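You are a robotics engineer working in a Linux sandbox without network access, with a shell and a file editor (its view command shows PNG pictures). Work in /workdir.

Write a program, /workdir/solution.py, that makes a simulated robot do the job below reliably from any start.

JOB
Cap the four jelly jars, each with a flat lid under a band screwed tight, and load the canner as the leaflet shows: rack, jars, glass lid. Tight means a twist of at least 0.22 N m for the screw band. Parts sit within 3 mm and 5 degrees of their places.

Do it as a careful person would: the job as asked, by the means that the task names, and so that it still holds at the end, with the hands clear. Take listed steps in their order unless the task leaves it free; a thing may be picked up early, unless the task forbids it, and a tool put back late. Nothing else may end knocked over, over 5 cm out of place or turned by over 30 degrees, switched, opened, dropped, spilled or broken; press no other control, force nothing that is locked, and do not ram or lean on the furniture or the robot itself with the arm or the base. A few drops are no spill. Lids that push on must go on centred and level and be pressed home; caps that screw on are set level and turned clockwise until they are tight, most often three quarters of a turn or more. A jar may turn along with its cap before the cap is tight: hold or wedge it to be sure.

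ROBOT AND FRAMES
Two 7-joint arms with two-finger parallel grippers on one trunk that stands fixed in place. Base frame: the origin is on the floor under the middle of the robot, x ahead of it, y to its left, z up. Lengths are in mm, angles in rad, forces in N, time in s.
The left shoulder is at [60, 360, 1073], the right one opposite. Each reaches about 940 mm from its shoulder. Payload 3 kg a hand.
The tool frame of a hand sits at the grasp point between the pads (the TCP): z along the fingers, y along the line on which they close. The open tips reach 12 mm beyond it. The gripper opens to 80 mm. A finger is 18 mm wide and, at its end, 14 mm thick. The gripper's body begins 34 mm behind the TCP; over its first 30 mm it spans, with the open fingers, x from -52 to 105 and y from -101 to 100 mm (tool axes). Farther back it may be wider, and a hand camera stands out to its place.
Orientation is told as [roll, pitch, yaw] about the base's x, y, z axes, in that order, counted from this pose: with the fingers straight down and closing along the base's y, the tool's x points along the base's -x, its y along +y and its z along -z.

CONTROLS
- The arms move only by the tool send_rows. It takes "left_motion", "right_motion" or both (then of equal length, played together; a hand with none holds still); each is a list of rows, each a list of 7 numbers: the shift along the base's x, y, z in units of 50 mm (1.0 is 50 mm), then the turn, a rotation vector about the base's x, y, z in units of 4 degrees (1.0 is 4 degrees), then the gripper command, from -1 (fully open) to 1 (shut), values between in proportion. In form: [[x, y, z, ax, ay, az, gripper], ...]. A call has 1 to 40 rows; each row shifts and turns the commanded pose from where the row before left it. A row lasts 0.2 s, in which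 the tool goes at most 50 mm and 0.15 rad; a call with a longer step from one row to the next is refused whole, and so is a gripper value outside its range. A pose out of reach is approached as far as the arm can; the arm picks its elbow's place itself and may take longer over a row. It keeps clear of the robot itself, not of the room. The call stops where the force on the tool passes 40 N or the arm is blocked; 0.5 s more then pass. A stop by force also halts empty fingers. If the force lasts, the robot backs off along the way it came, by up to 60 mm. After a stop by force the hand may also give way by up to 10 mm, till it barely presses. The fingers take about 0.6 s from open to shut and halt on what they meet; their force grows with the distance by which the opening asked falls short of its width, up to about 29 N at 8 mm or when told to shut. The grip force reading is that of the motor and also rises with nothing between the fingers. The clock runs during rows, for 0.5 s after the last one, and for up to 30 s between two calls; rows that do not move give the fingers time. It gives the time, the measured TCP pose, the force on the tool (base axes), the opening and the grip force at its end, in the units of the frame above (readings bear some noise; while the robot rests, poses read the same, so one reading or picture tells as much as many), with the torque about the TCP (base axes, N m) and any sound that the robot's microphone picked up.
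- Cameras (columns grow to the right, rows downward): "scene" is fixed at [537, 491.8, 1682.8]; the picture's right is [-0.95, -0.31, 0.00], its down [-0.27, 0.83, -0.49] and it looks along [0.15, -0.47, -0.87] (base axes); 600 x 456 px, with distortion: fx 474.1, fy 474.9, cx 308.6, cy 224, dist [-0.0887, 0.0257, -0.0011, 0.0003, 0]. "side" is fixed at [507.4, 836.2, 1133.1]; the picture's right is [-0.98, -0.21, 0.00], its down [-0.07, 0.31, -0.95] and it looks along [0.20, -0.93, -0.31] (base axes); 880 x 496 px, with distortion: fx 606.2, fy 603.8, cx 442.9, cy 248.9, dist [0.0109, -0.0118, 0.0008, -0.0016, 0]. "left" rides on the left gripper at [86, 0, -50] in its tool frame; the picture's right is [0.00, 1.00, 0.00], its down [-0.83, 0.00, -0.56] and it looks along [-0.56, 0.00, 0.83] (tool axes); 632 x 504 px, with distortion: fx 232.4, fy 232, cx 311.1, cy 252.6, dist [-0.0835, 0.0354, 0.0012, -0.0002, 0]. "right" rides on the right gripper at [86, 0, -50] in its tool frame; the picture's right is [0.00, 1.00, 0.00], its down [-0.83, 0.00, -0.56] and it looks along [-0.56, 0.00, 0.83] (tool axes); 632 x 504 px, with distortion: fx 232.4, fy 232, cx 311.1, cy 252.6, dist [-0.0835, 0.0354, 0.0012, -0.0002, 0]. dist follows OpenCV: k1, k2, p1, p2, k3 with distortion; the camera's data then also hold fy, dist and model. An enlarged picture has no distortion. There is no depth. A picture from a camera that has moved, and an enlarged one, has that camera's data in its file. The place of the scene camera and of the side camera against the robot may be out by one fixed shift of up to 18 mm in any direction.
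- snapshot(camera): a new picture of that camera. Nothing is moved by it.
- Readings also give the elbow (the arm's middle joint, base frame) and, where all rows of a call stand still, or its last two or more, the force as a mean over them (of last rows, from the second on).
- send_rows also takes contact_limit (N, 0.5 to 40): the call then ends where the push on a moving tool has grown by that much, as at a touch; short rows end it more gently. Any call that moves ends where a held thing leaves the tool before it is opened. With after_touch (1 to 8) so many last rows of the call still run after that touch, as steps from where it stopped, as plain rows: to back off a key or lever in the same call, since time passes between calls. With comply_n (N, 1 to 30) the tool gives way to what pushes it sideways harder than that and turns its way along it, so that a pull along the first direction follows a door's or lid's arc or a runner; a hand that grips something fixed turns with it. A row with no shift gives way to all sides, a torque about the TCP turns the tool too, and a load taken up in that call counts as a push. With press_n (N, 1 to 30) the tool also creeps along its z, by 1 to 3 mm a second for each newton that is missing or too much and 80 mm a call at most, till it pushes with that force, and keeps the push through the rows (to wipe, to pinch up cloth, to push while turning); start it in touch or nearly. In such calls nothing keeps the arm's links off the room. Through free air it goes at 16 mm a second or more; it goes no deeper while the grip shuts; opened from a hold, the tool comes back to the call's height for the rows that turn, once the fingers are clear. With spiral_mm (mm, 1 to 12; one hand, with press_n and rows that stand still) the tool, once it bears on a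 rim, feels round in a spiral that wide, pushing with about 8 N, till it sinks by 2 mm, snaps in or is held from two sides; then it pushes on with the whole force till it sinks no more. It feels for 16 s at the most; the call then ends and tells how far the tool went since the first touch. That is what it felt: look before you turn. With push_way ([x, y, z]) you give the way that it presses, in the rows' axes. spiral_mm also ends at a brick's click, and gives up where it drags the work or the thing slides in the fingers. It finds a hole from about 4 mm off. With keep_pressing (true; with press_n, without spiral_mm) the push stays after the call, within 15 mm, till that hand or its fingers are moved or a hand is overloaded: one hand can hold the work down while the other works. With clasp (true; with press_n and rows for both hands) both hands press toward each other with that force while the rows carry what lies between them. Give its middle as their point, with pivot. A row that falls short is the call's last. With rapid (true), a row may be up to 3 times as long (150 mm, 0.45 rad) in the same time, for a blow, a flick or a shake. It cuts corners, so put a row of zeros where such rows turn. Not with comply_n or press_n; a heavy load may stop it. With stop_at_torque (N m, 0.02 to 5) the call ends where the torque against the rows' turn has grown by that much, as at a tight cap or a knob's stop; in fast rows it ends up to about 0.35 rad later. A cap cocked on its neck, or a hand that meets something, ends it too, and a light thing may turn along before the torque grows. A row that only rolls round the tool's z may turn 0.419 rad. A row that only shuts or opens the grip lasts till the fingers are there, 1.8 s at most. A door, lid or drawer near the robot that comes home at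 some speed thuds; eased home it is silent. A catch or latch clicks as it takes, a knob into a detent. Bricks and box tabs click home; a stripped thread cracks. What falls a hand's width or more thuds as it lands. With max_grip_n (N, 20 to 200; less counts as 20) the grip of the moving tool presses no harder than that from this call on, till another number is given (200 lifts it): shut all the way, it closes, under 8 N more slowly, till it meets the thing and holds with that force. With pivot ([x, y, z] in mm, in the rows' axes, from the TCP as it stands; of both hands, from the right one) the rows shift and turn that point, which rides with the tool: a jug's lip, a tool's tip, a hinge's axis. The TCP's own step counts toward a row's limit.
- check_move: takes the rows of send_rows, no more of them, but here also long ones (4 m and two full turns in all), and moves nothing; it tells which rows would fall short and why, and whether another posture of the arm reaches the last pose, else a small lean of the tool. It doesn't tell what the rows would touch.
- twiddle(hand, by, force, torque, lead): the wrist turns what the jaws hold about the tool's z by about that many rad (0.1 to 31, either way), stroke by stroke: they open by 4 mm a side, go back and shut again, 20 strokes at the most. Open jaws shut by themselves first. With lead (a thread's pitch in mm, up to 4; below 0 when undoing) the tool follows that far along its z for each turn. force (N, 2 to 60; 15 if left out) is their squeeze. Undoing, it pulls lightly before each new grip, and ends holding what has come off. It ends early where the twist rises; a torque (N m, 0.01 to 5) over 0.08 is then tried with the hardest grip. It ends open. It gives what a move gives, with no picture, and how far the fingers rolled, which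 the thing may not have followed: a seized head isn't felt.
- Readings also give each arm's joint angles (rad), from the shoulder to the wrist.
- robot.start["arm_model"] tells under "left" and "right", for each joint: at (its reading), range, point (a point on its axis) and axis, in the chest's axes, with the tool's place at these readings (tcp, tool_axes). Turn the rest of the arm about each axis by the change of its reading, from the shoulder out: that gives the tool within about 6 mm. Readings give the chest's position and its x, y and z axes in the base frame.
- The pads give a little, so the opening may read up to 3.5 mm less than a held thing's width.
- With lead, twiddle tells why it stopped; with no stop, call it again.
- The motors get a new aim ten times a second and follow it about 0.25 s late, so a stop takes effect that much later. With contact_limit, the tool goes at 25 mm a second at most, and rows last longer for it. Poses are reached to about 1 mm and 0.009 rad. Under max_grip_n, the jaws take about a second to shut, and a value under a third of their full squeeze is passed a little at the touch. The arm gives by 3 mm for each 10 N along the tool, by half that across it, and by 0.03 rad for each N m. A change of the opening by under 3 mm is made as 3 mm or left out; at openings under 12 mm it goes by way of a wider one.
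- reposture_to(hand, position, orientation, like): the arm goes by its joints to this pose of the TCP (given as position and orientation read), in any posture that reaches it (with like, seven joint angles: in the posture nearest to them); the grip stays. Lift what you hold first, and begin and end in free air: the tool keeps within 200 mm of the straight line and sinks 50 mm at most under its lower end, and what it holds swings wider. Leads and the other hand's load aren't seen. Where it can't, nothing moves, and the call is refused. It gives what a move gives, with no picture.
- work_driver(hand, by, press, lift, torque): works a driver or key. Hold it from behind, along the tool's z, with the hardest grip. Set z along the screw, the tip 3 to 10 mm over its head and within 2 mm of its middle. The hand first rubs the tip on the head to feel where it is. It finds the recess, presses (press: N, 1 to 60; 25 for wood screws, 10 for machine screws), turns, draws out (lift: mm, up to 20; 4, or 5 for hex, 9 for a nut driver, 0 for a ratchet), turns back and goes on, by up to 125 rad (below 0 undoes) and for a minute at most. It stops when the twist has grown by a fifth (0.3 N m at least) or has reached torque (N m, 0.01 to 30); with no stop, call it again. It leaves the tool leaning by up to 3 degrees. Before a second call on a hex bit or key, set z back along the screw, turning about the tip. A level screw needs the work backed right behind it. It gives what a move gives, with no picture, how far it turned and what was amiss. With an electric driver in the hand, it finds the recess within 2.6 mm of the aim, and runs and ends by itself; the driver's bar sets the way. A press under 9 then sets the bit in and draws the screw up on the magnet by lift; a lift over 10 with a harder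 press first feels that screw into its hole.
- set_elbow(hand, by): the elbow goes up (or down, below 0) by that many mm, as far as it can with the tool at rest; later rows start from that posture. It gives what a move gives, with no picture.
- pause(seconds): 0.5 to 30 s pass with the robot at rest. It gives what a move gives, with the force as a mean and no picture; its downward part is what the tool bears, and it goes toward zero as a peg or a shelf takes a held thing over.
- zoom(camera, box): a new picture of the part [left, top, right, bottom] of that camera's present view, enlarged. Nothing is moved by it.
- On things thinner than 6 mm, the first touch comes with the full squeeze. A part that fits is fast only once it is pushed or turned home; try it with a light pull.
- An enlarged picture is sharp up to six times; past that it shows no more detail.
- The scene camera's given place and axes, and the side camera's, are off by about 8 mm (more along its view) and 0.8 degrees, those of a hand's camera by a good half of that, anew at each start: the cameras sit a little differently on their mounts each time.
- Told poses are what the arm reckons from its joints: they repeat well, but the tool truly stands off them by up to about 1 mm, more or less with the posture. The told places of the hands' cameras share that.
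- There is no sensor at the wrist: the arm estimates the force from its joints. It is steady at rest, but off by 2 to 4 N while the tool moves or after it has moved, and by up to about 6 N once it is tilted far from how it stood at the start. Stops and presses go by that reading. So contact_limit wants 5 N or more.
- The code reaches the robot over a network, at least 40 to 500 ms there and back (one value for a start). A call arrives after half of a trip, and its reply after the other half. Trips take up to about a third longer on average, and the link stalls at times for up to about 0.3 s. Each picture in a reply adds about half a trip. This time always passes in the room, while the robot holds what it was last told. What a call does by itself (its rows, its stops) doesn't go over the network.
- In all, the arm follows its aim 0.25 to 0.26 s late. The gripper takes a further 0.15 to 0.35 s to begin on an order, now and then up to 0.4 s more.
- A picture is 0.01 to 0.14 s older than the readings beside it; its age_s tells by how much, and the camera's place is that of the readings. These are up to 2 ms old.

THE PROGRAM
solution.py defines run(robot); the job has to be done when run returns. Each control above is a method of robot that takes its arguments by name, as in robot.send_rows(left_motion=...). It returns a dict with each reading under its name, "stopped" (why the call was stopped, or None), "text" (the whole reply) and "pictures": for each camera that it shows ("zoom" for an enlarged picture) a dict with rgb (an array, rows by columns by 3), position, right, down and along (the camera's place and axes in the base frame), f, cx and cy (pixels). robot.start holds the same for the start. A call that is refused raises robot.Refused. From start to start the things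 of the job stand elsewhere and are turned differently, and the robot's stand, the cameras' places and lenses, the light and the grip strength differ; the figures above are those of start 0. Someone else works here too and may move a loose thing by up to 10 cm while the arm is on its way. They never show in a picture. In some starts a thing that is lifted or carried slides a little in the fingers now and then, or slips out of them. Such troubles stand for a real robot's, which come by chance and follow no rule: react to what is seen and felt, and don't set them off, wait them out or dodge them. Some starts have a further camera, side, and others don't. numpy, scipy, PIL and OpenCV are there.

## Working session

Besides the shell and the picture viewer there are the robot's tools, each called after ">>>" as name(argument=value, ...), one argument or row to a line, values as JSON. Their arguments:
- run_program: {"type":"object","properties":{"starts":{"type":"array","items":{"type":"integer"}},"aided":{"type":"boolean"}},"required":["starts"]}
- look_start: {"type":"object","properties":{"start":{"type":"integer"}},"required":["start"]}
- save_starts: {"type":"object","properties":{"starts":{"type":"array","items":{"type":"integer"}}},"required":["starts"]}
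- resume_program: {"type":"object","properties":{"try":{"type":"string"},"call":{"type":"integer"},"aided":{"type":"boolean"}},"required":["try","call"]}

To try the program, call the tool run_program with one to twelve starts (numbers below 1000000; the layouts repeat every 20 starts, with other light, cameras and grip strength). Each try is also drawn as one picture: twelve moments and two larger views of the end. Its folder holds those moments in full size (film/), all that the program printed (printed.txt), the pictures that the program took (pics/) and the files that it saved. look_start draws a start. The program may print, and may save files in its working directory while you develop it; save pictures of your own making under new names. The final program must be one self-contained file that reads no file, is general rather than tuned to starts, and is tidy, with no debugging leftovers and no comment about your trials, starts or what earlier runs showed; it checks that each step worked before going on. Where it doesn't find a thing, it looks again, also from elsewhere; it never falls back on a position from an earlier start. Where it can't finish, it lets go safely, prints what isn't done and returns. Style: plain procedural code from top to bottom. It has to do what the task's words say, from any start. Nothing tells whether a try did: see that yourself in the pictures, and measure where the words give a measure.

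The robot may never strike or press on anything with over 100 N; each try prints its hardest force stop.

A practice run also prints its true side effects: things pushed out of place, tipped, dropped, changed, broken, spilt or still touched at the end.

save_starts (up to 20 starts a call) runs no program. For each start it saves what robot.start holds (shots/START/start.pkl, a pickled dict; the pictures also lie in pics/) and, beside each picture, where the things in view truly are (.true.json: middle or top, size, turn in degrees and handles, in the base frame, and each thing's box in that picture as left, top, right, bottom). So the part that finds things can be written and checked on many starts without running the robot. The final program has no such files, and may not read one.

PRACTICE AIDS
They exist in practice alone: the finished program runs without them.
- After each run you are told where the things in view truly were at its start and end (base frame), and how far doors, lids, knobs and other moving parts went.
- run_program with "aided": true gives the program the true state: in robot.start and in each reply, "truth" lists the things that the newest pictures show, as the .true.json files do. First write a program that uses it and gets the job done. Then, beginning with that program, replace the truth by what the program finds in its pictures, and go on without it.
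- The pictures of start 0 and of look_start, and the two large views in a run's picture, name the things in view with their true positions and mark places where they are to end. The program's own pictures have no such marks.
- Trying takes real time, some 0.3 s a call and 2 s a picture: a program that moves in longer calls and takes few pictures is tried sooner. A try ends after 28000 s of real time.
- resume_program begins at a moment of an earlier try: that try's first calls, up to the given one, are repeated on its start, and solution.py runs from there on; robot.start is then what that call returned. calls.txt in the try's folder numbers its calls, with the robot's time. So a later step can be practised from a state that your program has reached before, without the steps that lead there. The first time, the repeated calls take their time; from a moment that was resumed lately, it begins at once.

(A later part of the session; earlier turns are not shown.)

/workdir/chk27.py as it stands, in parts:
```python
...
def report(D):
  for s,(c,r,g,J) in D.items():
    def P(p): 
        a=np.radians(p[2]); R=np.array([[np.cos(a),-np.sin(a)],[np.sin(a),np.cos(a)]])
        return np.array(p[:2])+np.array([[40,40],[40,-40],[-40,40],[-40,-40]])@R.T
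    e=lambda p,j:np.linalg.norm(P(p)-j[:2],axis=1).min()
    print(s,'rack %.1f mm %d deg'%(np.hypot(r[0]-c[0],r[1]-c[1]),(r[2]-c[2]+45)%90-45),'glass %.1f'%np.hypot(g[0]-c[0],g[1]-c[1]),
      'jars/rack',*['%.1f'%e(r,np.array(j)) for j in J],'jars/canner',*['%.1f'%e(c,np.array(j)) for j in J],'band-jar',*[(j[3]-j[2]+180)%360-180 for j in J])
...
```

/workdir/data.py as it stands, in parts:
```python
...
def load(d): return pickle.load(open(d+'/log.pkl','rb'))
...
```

```bash
cd /workdir && cp solution.py sol_034.py && cat > chk34.py <<'E'
from chk27 import report
D={
533:((773,-20,4),(773,-20,-86),(772,-20),[(815,-58,168,73),(731,18,99,2),(737,-62,-39,-134),(810,23,-71,-166)]),
600:((697,-32,3),(696,-31,-87),(696,-31),[(655,7,-103,155),(658,-73,-43,-140),(739,-69,56,-40),(734,11,-15,-112)]),
601:((685,-30,0),(685,-30,-90),(685,-31),[(645,9,-75,-169),(646,-70,-108,155),(725,-71,-123,141),(726,9,-64,-159)]),
602:((771,14,2),(771,14,-88),(771,12),[(730,51,-130,137),(812,-26,-89,175),(733,-28,-125,138),(811,54,68,-27)]),
603:((725,-18,-3),(725,-18,-92),(726,-17),[(765,-59,-62,-156),(687,24,-114,151),(767,20,-90,179),(683,-55,-67,-162)]),
604:((732,-36,-1),(732,-35,-91),(733,-36),[(772,-75,-61,-154),(692,4,-124,138),(691,-74,-63,-158),(773,5,107,12)]),
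605:((694,-25,1),(695,-25,-89),(694,-26),[(653,14,21,-75),(655,-66,-115,149),(733,16,-52,-150),(736,-64,79,-15)]),
606:((720,-33,2),(719,-33,-88),(721,-33),[(761,-72,-71,-166),(678,5,37,-61),(758,8,-89,175),(681,-74,-63,-158)]),
607:((734,3,-3),(733,3,-93),(734,2),[(771,-39,-55,-159),(696,44,141,45),(776,41,-92,171),(692,-35,-80,-175)]),
608:((763,-15,-2),(762,-16,-92),(762,-14),[(800,-56,143,48),(723,27,-165,100),(721,-54,-72,-168),(804,23,62,-31)]),
609:((727,-24,0),(727,-23,-90),(727,-23),[(767,-63,-57,-154),(687,17,-146,119),(687,-63,-89,175),(767,16,-73,-168)]),
613:((773,-20,4),(773,-20,-86),(773,-20),[(815,-58,165,69),(731,18,-73,-169),(810,23,-108,156),(736,-62,-18,-112)]),
}
report(D)
E
python3 chk34.py; ls runs/034_start600 runs/034_start600/film; head -30 runs/034_start600/calls.txt; cat seq.py
```

```text
533 rack 0.0 mm 0 deg glass 1.0 jars/rack 1.1 1.1 1.3 0.3 jars/canner 1.1 1.1 1.3 0.3 band-jar -95 -97 -95 -95
600 rack 1.4 mm 0 deg glass 1.4 jars/rack 1.0 0.2 1.0 0.2 jars/canner 1.1 1.5 0.9 1.3 band-jar -102 -97 -96 -97
601 rack 0.0 mm 0 deg glass 1.0 jars/rack 1.0 1.0 1.0 1.4 jars/canner 1.0 1.0 1.0 1.4 band-jar -94 -97 -96 -95
602 rack 0.0 mm 0 deg glass 2.0 jars/rack 1.6 1.5 0.9 2.0 jars/canner 1.6 1.5 0.9 2.0 band-jar -93 -96 -97 -95
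603 rack 0.0 mm 1 deg glass 1.4 jars/rack 1.5 0.9 0.9 1.7 jars/canner 2.4 0.2 0.2 0.9 band-jar -94 -95 -91 -95
604 rack 1.0 mm 0 deg glass 1.0 jars/rack 1.0 1.8 0.4 0.8 jars/canner 1.8 1.0 1.3 1.7 band-jar -93 -98 -95 -95
605 rack 1.0 mm 0 deg glass 1.0 jars/rack 1.3 0.8 1.3 0.4 jars/canner 0.4 0.4 0.4 1.3 band-jar -96 -96 -98 -94
606 rack 1.0 mm 0 deg glass 1.0 jars/rack 0.8 0.7 0.6 0.7 jars/canner 0.6 0.9 0.7 0.6 band-jar -95 -98 -96 -95
607 rack 1.0 mm 0 deg glass 1.0 jars/rack 0.2 1.3 1.0 1.0 jars/canner 0.9 1.0 0.2 0.2 band-jar -104 -96 -97 -95
608 rack 1.4 mm 0 deg glass 1.4 jars/rack 1.5 1.7 0.7 0.8 jars/canner 1.6 1.6 0.8 0.7 band-jar -95 -95 -96 -93
609 rack 1.0 mm 0 deg glass 1.0 jars/rack 0.0 0.0 0.0 1.0 jars/canner 1.0 1.0 1.0 0.0 band-jar -97 -95 -96 -95
613 rack 0.0 mm 0 deg glass 0.0 jars/rack 1.1 1.1 0.3 0.7 jars/canner 1.1 1.1 0.3 0.7 band-jar -96 -96 -96 -94
runs/034_start600:
calls.txt
film
film.png
pics
printed.txt
solution.py

runs/034_start600/film:
00_0s.png
01_53s.png
02_95s.png
03_155s.png
04_229s.png
05_353s.png
06_486s.png
07_703s.png
08_822s.png
09_1014s.png
10_1189s.png
11_1448s.png
1 2.7 s send_rows
2 6.3 s send_rows
3 6.6 s zoom
4 12.7 s send_rows
5 13.0 s zoom
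6 15.7 s send_rows
7 16.0 s zoom
8 19.3 s send_rows
9 19.6 s zoom
10 22.7 s send_rows
11 23.0 s zoom
12 25.8 s send_rows
13 26.1 s zoom
14 29.4 s send_rows
15 29.7 s zoom
16 32.7 s send_rows
17 33.0 s zoom
18 38.6 s send_rows
19 38.9 s zoom
20 44.3 s send_rows
21 44.6 s zoom
22 48.9 s send_rows
23 49.2 s zoom
24 52.5 s send_rows
25 52.8 s zoom
26 56.0 s send_rows
27 56.3 s zoom
28 62.7 s send_rows
29 63.0 s zoom
30 64.9 s send_rows
import sys,glob,json,numpy as np
def seq(run):
    calls=[l.split() for l in open(f'runs/{run}/calls.txt')]
    z=sorted(glob.glob(f'runs/{run}/pics/*_zoom.json'),key=lambda p:int(p.split('/')[-1].split('_')[0]))
    zi=iter(z); out=[]; p=0
    for c in calls:
        t=float(c[1])
        if c[3]=='zoom':
            f=next(zi); j=json.load(open(f)); out.append((int(c[0]),t,t-p,f.split('/')[-1][:-10],j))
        else: out.append((int(c[0]),t,t-p,None,None))
        p=t
    return out
if __name__=='__main__':
    S=seq(sys.argv[1])
    if len(sys.argv)>2:
        for n,t,dt,f,j in S[int(sys.argv[2])-1:int(sys.argv[3])]:
            print(n,t,'%.1f'%dt,*([f,j['position'],'yaw %.2f'%np.arctan2(j['right'][0],-j['right'][1]),'f',j['f']] if f else []))
    else:
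        print(sys.argv[1],[(n,t) for n,t,dt,f,j in S if f and j['f']<420 and j['position'][2]>1020])
```

View /workdir/runs/034_start602/film.png

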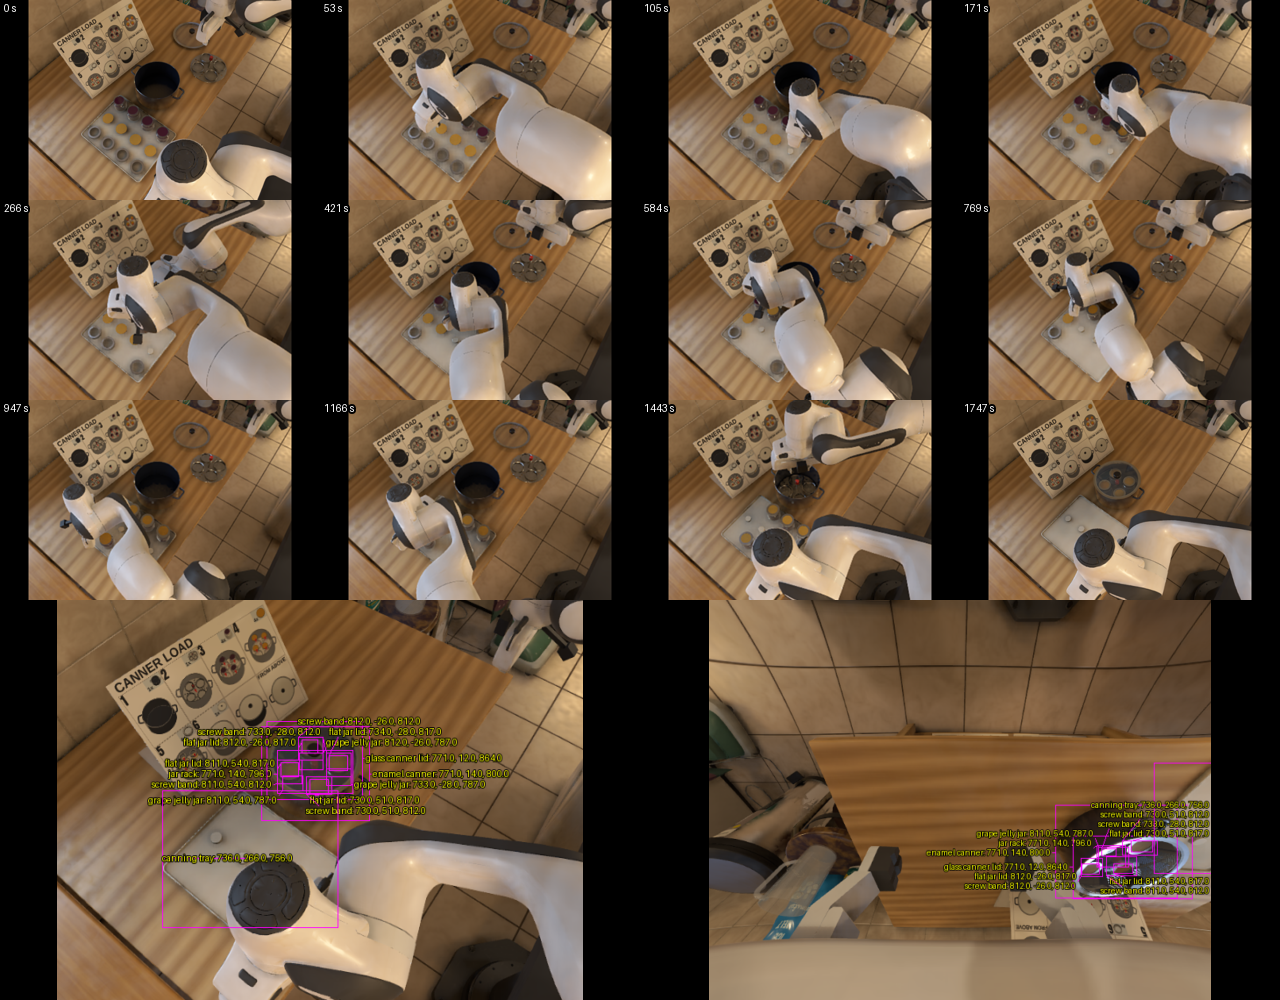

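View /workdir/runs/034_start600/film.png

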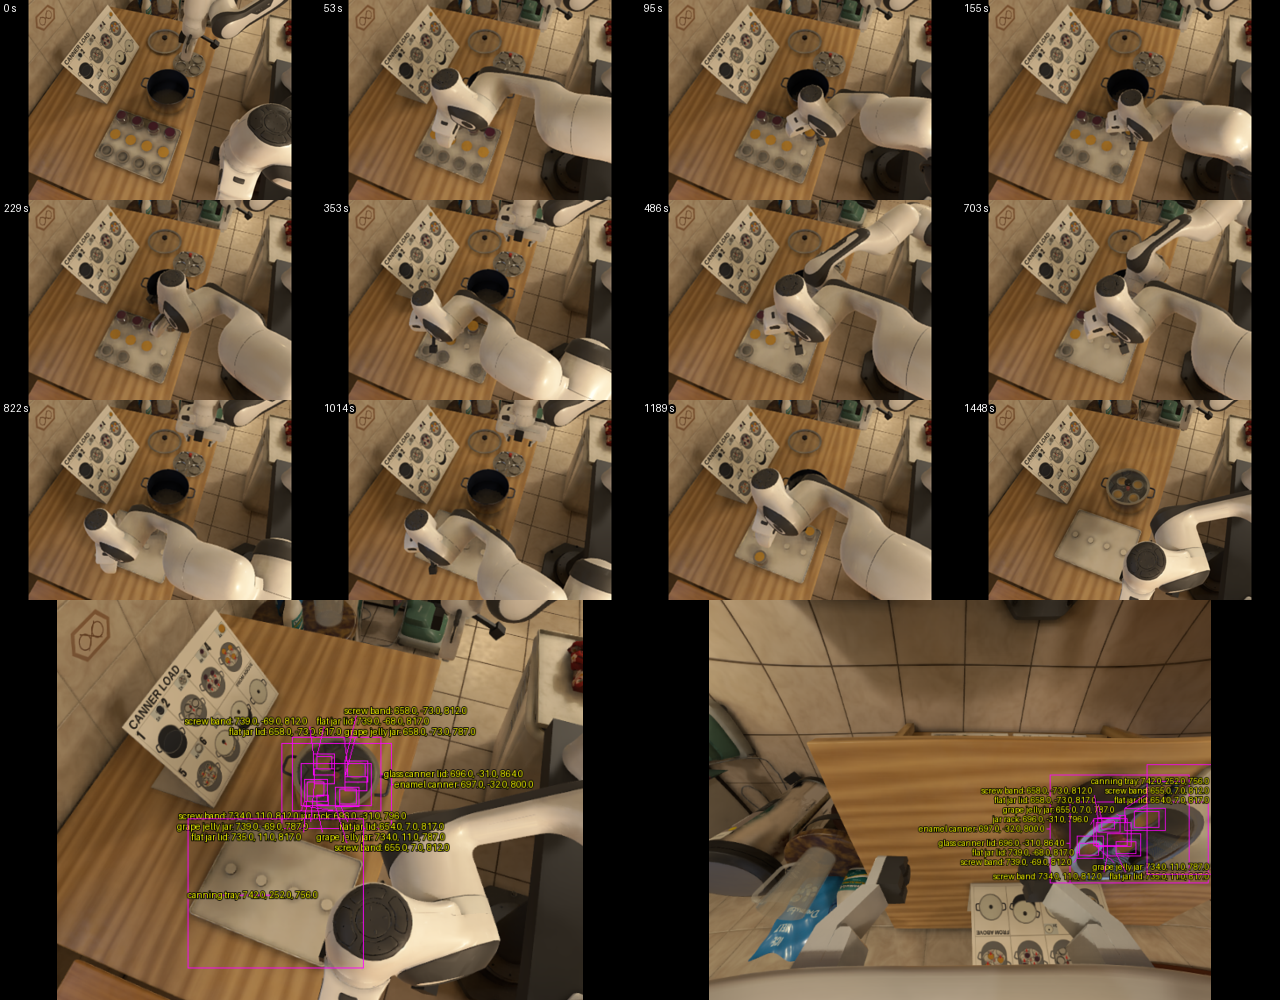

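```bash
cd /workdir && for s in 533 600 601 602 603 604 605 606 607 608 609 613; do python3 seq.py 034_start$s; cmp solution.py runs/034_start$s/solution.py; done; python3 - <<'E'
import glob
from PIL import Image, ImageDraw
S=[533,600,601,602,603,604,605,606,607,608,609,613]
W,H=480,365
im=Image.new('RGB',(4*W,3*H))
for k,s in enumerate(S):
    f=sorted(glob.glob(f'runs/034_start{s}/film/*.png'))[-1]
    p=Image.open(f).convert('RGB').resize((W,H)); ImageDraw.Draw(p).text((4,4),str(s),fill='yellow')
    im.paste(p,(k%4*W,k//4*H))
im.save('v/ends034.png')
E
cat mont.py; ls v | grep -i leaf
```

```text
034_start533 [(3, 5.3), (11, 19.9), (19, 34.0), (21, 38.7), (23, 42.8), (25, 46.0), (27, 48.9), (124, 207.3), (260, 426.4), (262, 430.7), (264, 433.9), (266, 436.9), (270, 443.7), (272, 446.1), (274, 450.2), (276, 453.3), (278, 456.3), (314, 530.1), (436, 736.0), (550, 912.2), (552, 916.7), (554, 921.2), (556, 924.3), (558, 927.3), (632, 1060.2), (660, 1114.6), (674, 1146.0), (676, 1151.5), (678, 1156.0), (703, 1198.3), (705, 1202.5), (709, 1207.3), (736, 1257.2), (762, 1299.9), (788, 1337.5), (815, 1381.6), (817, 1385.1), (819, 1389.3), (841, 1423.0)]
034_start600 [(3, 6.6), (11, 23.0), (19, 38.9), (21, 44.6), (23, 49.2), (25, 52.8), (27, 56.3), (545, 1021.4), (559, 1054.3), (561, 1059.9), (563, 1063.2), (585, 1103.2), (587, 1106.4), (592, 1119.4), (614, 1153.3), (616, 1157.0), (618, 1161.6), (620, 1165.2), (622, 1168.7), (626, 1177.1), (628, 1180.5), (630, 1185.5), (632, 1189.2), (634, 1192.6), (636, 1200.1), (638, 1203.5), (642, 1209.4), (668, 1258.3), (694, 1302.9), (720, 1346.0), (747, 1395.9), (749, 1399.8), (751, 1402.8), (775, 1443.9)]
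034_start601 [(3, 6.5), (11, 23.4), (19, 39.6), (21, 44.7), (23, 49.4), (25, 53.2), (27, 56.7), (124, 239.0), (208, 388.4), (210, 392.9), (212, 397.5), (214, 401.2), (216, 404.8), (290, 552.9), (411, 785.4), (552, 1055.2), (581, 1113.9), (595, 1147.3), (597, 1153.9), (599, 1157.5), (621, 1198.1), (623, 1201.8), (628, 1214.8), (654, 1262.5), (680, 1308.1), (706, 1353.3), (733, 1404.0), (735, 1408.4), (737, 1411.6), (759, 1451.2)]
034_start602 [(3, 6.5), (11, 23.4), (19, 39.7), (21, 44.9), (23, 49.5), (25, 53.2), (27, 56.7), (124, 239.8), (244, 471.5), (368, 704.2), (481, 910.0), (483, 913.7), (485, 919.7), (487, 923.2), (489, 928.4), (491, 932.2), (493, 935.7), (531, 1006.0), (533, 1010.3), (535, 1015.0), (537, 1018.7), (539, 1022.2), (541, 1031.9), (543, 1035.2), (545, 1038.9), (619, 1184.2), (645, 1241.6), (659, 1277.6), (661, 1283.6), (663, 1286.6), (685, 1335.5), (687, 1338.3), (711, 1384.8), (713, 1388.1), (737, 1434.5), (739, 1437.3), (743, 1447.5), (770, 1501.0), (818, 1587.2), (844, 1631.7), (871, 1683.5), (873, 1687.8), (875, 1690.6), (902, 1740.4)]
034_start603 [(3, 5.6), (11, 20.0), (19, 33.9), (21, 38.5), (23, 42.5), (25, 45.6), (27, 48.6), (570, 930.4), (584, 959.7), (586, 965.1), (588, 968.5), (610, 1004.0), (612, 1006.6), (616, 1011.5), (665, 1084.2), (691, 1122.7), (717, 1163.2), (744, 1206.0), (746, 1209.6), (748, 1212.2), (770, 1245.8)]
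034_start604 [(3, 5.7), (11, 20.9), (19, 35.8), (21, 40.4), (23, 44.5), (25, 47.9), (27, 51.2), (81, 132.7), (83, 136.8), (85, 141.0), (87, 144.3), (89, 147.5), (587, 1019.0), (601, 1052.6), (603, 1058.1), (605, 1061.0), (627, 1098.4), (629, 1101.1), (633, 1106.4), (660, 1154.0), (686, 1200.1), (712, 1240.7), (739, 1287.8), (741, 1291.4), (743, 1294.5), (765, 1330.0)]
034_start605 [(3, 6.1), (11, 21.4), (19, 36.1), (21, 41.2), (23, 45.3), (25, 48.6), (27, 51.8), (534, 938.7), (548, 968.8), (550, 974.3), (552, 977.0), (574, 1014.1), (576, 1016.9), (581, 1028.6), (607, 1074.1), (633, 1113.4), (659, 1152.6), (686, 1197.5), (688, 1201.2), (690, 1204.6), (712, 1240.7)]
034_start606 [(3, 5.7), (11, 22.4), (19, 38.5), (21, 43.4), (23, 48.4), (25, 52.0), (27, 55.4), (124, 233.9), (257, 477.2), (259, 482.5), (261, 486.1), (263, 489.5), (267, 497.7), (269, 502.7), (271, 506.3), (273, 509.6), (309, 590.8), (429, 815.4), (471, 892.9), (473, 897.4), (475, 902.3), (477, 905.9), (479, 909.3), (481, 920.4), (483, 923.6), (485, 927.1), (607, 1153.2), (634, 1210.8), (648, 1244.9), (650, 1250.6), (652, 1253.6), (674, 1292.1), (676, 1295.5), (680, 1301.6), (707, 1351.5), (733, 1395.0), (759, 1438.6), (786, 1486.3), (788, 1490.3), (790, 1493.4), (812, 1534.2)]
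034_start607 [(3, 6.6), (11, 23.7), (19, 40.4), (21, 45.7), (23, 50.3), (25, 54.3), (27, 57.9), (284, 550.5), (286, 555.6), (288, 560.8), (290, 564.6), (292, 568.2), (600, 1161.9), (614, 1198.5), (616, 1204.3), (618, 1207.5), (640, 1249.6), (642, 1252.9), (666, 1293.4), (668, 1297.2), (672, 1303.6), (699, 1356.3), (725, 1402.7), (751, 1449.8), (778, 1499.8), (780, 1504.3), (782, 1508.0), (804, 1548.9)]
034_start608 [(3, 5.4), (11, 21.4), (19, 37.2), (21, 42.8), (23, 47.8), (25, 51.3), (27, 54.6), (124, 225.8), (246, 442.8), (367, 656.7), (512, 916.2), (547, 977.8), (561, 1011.5), (563, 1018.2), (565, 1022.8), (587, 1064.3), (589, 1068.7), (593, 1074.1), (642, 1159.6), (690, 1247.5), (716, 1289.0), (765, 1370.8), (767, 1374.7), (769, 1378.8), (791, 1416.1)]
034_start609 [(3, 5.2), (11, 19.5), (19, 33.8), (21, 38.3), (23, 42.2), (25, 45.5), (27, 48.3), (124, 205.3), (217, 344.6), (219, 347.4), (221, 352.9), (223, 355.4), (225, 359.2), (227, 362.4), (229, 365.5), (312, 506.7), (433, 704.8), (575, 932.8), (602, 981.1), (616, 1009.9), (618, 1016.6), (620, 1019.4), (642, 1055.1), (644, 1058.3), (648, 1063.6), (675, 1107.2), (701, 1147.2), (727, 1184.3), (754, 1226.8), (756, 1230.4), (758, 1233.0), (780, 1265.3)]
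034_start613 [(3, 5.7), (11, 20.7), (19, 35.3), (21, 40.3), (23, 44.4), (25, 47.8), (27, 50.9), (534, 931.2), (548, 961.8), (550, 967.1), (552, 971.4), (574, 1009.9), (576, 1014.7), (580, 1019.6), (607, 1071.5), (633, 1114.4), (659, 1156.1), (686, 1201.7), (688, 1205.6), (690, 1210.3), (712, 1246.1)]
import sys,cv2,numpy as np
out=sys.argv[1]; n=int(sys.argv[2]); fs=sys.argv[3:]
W=min(632,1900//n); H=int(W*0.66)
T=[]
for f in fs:
    i=cv2.imread(f); k=min(W/i.shape[1],H/i.shape[0]); i=cv2.resize(i,None,fx=k,fy=k,interpolation=cv2.INTER_AREA)[:H,:W]
    t=np.zeros((H,W,3),np.uint8); t[:i.shape[0],:i.shape[1]]=i; cv2.putText(t,f.split('/')[-1][:-4],(3,14),0,0.5,(0,255,0),1); T.append(t)
while len(T)%n: T.append(np.zeros((H,W,3),np.uint8))
cv2.imwrite(out,np.vstack([np.hstack(T[i:i+n]) for i in range(0,len(T),n)]))
```

View /workdir/v/ends034.png

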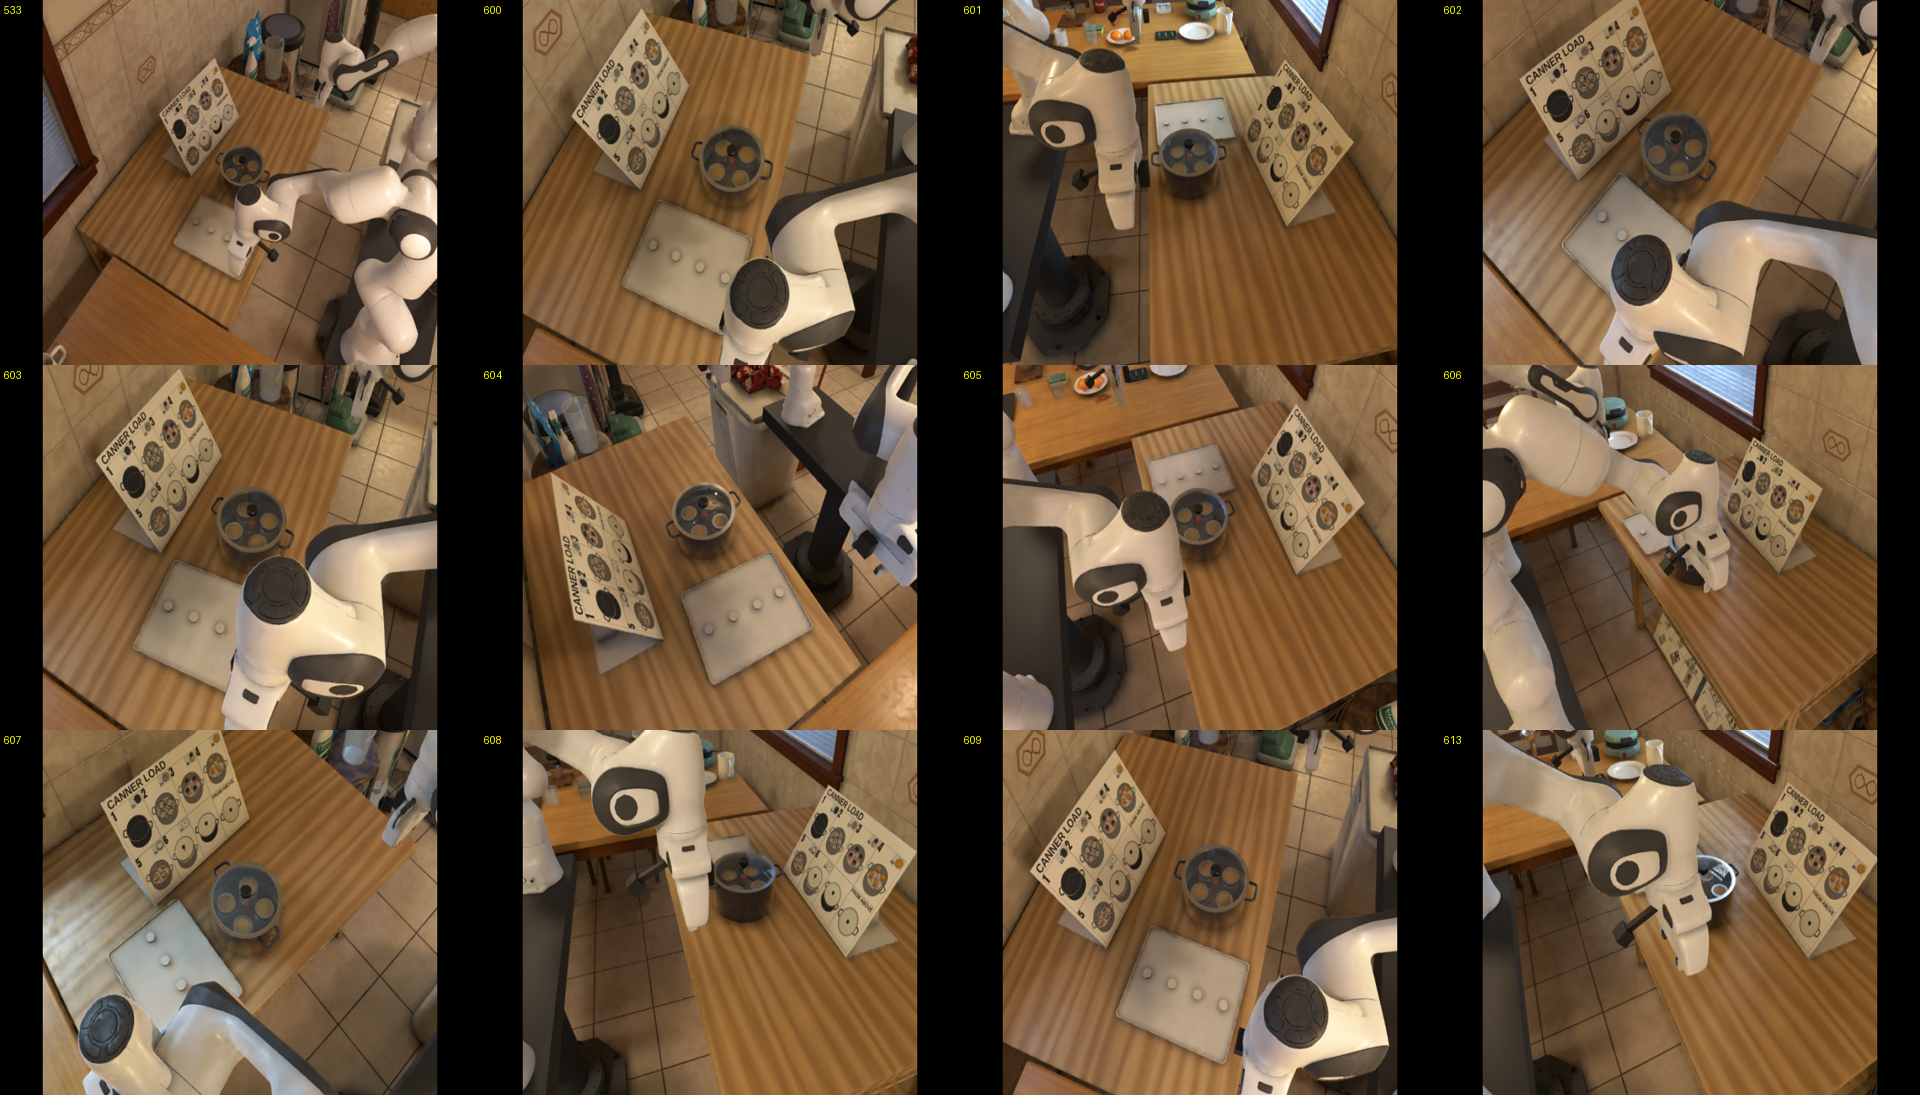

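```bash
cd /workdir && ls -t v | head -60; ls v | wc -l; ls start0/pics; ls *.md *.txt 2>/dev/null; ls shots | head -30; python3 -c "
import json,glob
f=sorted(glob.glob('shots/0/pics/*scene*.true.json'))[0]
for t in json.load(open(f)): print(t)
" | head -30; ls runs | sed 's/_start.*//' | sort | uniq -c
```

```text
ends034.png
m.png
a.png
b.png
le1.png
le0.png
ri1.png
ri0.png
sc1.png
sc0.png
10
000_left.json
000_left.png
000_right.json
000_right.png
000_scene.json
000_scene.png
000_side.json
000_side.png
0
1
10
100
11
12
13
14
15
16
17
18
19
2
200
201
202
203
204
205
206
207
208
209
210
211
212
213
214
215
time_s
things
      1 002
      1 003
      1 004
      1 005
      1 006
      1 007
      1 008
      1 009
      1 010
      1 011
      1 012
      3 013
     12 014
      1 015
      1 016
      1 017
      1 018
      1 019
      4 020
      6 021
     12 022
      1 023
     12 024
      6 026
     12 027
      1 028
      1 029
     12 030
      2 031
      2 032
      2 033
     12 034
```

View /workdir/start0/pics/000_scene.png

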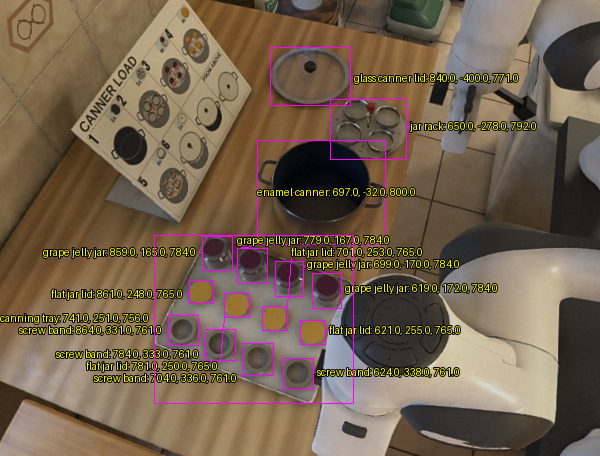

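```bash
cd /workdir && ls runs/002*/ runs/002*/pics runs/003*/pics | head -80; cat runs/002*/solution.py | head -60; ls; python3 seq.py 034_start602 868 903
```

```text
runs/002_start0/:
calls.txt
film
film.png
pics
printed.txt
solution.py

runs/002_start0/pics:
000_left.json
000_left.png
000_right.json
000_right.png
000_scene.json
000_scene.png
000_side.json
000_side.png
002_right.json
002_right.png
003_zoom.json
003_zoom.png
007_right.json
007_right.png
008_zoom.json
008_zoom.png
010_right.json
010_right.png
011_zoom.json
011_zoom.png
015_right.json
015_right.png
016_zoom.json
016_zoom.png
020_left.json
020_left.png
021_zoom.json
021_zoom.png
022_zoom.json
022_zoom.png
023_zoom.json
023_zoom.png
024_side.json
024_side.png
025_zoom.json
025_zoom.png

runs/003_start0/pics:
000_left.json
000_left.png
000_right.json
000_right.png
000_scene.json
000_scene.png
000_side.json
000_side.png
002_right.json
002_right.png
003_zoom.json
003_zoom.png
007_left.json
007_left.png
008_zoom.json
008_zoom.png
011_left.json
011_left.png
012_zoom.json
012_zoom.png
015_left.json
015_left.png
016_zoom.json
016_zoom.png
018_left.json
018_left.png
019_zoom.json
019_zoom.png
022_left.json
022_left.png
023_zoom.json
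023_zoom.png
025_left.json
import numpy as np, cv2, pickle
from scipy.spatial.transform import Rotation as Rot
R0=np.diag([-1.,1.,-1.])
S={}
def upd(r):
    S['last']=r
    for k,v in r.items():
        if k not in('pictures','text'): S[k]=v
    return r
def ori(rpy): return Rot.from_euler('xyz',rpy).as_matrix()@R0
def pose(h): return np.array(S[h+'_position'],float), ori(S[h+'_orientation'])
G={'left':-1,'right':-1}
def rows_to(h,p,R,g=None,step=40,ang=0.12):
    p0,Rc=pose(h)
    if g is not None: G[h]=g
    d=np.array(p,float)-p0
    rv=Rot.from_matrix(R@Rc.T).as_rotvec()
    n=int(max(1,np.ceil(np.linalg.norm(d)/step),np.ceil(np.linalg.norm(rv)/ang)))
    return [list(d/n/50)+list(np.degrees(rv)/n/4)+[G[h]] for i in range(n)]
def move(robot,h,p,rpy=(0,0,0),g=None,step=40,**kw):
    R=ori(rpy) if np.shape(rpy)==(3,) else rpy
    rows=rows_to(h,p,R,g,step)
    while rows:
        r=upd(robot.send_rows(**{h+'_motion':rows[:40]},**kw)); rows=rows[40:]
        if r['stopped']: break
    print('move',h,np.round(p,1),'->',r[h+'_position'],r[h+'_orientation'],'F',r[h+'_wrist_force'],'M',r[h+'_moment'],'w',r[h+'_width'],'stop',r['stopped'],'t',r['time'])
    return r
def proj(c,P):
    P=np.atleast_2d(P)-c['position']
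    x=P@c['right']/(P@c['along']); y=P@c['down']/(P@c['along'])
    if 'dist' in c:
        k1,k2,p1,p2,k3=c['dist']; r2=x*x+y*y; f=1+k1*r2+k2*r2*r2+k3*r2**3
        x,y=x*f+2*p1*x*y+p2*(r2+2*x*x), y*f+p1*(r2+2*y*y)+2*p2*x*y
    return np.c_[c['f']*x+c['cx'],c.get('fy',c['f'])*y+c['cy']]
def zoom_at(robot,cam,c,P,half):
    u,v=proj(c,P)[0]
    H,W=c['rgb'].shape[:2]
    b=[int(max(0,u-half)),int(max(0,v-half)),int(min(W,u+half)),int(min(H,v+half))]
    return robot.zoom(camera=cam,box=b)
def run(robot):
    upd(robot.start)
    r=move(robot,'right',[750,-60,1050],(0,-0.45,0))
    print(r['text']); print(list(r['pictures']), [k for k in r])
    c=robot.snapshot(camera='right')['pictures']['right']
    r=robot.zoom(camera='right',box=[200,130,430,330])
    print(r['text']); print({k:(v if k!='rgb' else v.shape) for k,v in r['pictures']['zoom'].items()})
    move(robot,'right',[750,-60,1050],(0,0,0))
    move(robot,'right',[620,-278,930],(0,0,0))
    c=robot.snapshot(camera='right')['pictures']['right']
    zoom_at(robot,'right',c,[650,-278,770],110)
    move(robot,'right',[800,-400,900],(0,0,0))
    c=robot.snapshot(camera='right')['pictures']['right']
    zoom_at(robot,'right',c,[840,-400,770],130)
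    move(robot,'right',[700,-200,960],(0,0,0))
    move(robot,'right',[697,-32,960],(0,0,0))
    c=robot.snapshot(camera='right')['pictures']['right']
    zoom_at(robot,'right',c,[697,-32,800],140)
    move(robot,'right',[600,-300,1000],(0,0,0))
    move(robot,'left',[620,255,850],(0,0,0))
    c=robot.snapshot(camera='left')['pictures']['left']
__pycache__
build.sh
cal0.npy
cal0r.npy
chk27.py
chk30.py
chk34.py
data.py
dev.py
fl.sh
geo.py
kin.py
lg.sh
lib0.py
lib1.py
mont.py
mounts.pkl
pics
runs
seq.py
shots
sol_027.py
sol_030.py
sol_034.py
solution.py
src
src_v1
src_v2
src_v3
src_v4
start0
sub.py
t1.py
t10.py
t11.py
t12.py
t13.py
t14.py
t15.py
t16.py
t17.py
t18.py
t19.py
t2.py
t20.py
t21.py
t22.py
t23.py
t24.py
t25.py
t26.py
t27.py
t28.py
t29.py
t3.py
t4.py
t5.py
t6.py
t7.py
t8.py
t9.py
tools_list.py
v
868 1673.6 0.3 933 [739.9, 44.6, 938.9] yaw -0.53 f 498.0
869 1680.7 7.1
870 1683.2 2.5
871 1683.5 0.3 936 [635.1, -326.8, 1075.3] yaw 3.11 f 245.3
872 1687.5 4.0
873 1687.8 0.3 939 [635.5, 16.0, 1075.2] yaw 3.11 f 348.3
874 1690.3 2.5
875 1690.6 0.3 941 [656.0, 14.4, 1054.1] yaw 3.11 f 346.6
876 1695.2 4.6
877 1695.5 0.3 943 [767.2, -422.0, 964.4] yaw -2.89 f 392.9
878 1697.5 2.0
879 1700.6 3.1
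880 1700.9 0.3 946 [767.3, -452.2, 881.5] yaw -2.55 f 306.2
881 1703.4 2.5
882 1704.8 1.4
883 1706.4 1.6
884 1707.8 1.4
885 1709.5 1.7
886 1711.8 2.3
887 1716.3 4.5
888 1716.6 0.3 954 [853.3, -20.4, 957.0] yaw -0.38 f 248.0
889 1720.1 3.5
890 1721.3 1.2
891 1721.7 0.4 957 [841.9, -15.9, 976.1] yaw -0.37 f 269.6
892 1725.2 3.5
893 1726.5 1.3
894 1726.8 0.3 960 [853.0, -20.9, 970.4] yaw -0.37 f 281.3
895 1729.5 2.7 961 [852.9, -20.9, 970.4] yaw -0.37 f 262.1
896 1731.4 1.9
897 1732.8 1.4
898 1734.9 2.1
899 1736.3 1.4
900 1738.2 1.9
901 1740.0 1.8
902 1740.4 0.4 968 [835.0, -0.1, 1057.4] yaw -0.17 f 402.7
903 1746.5 6.1
```

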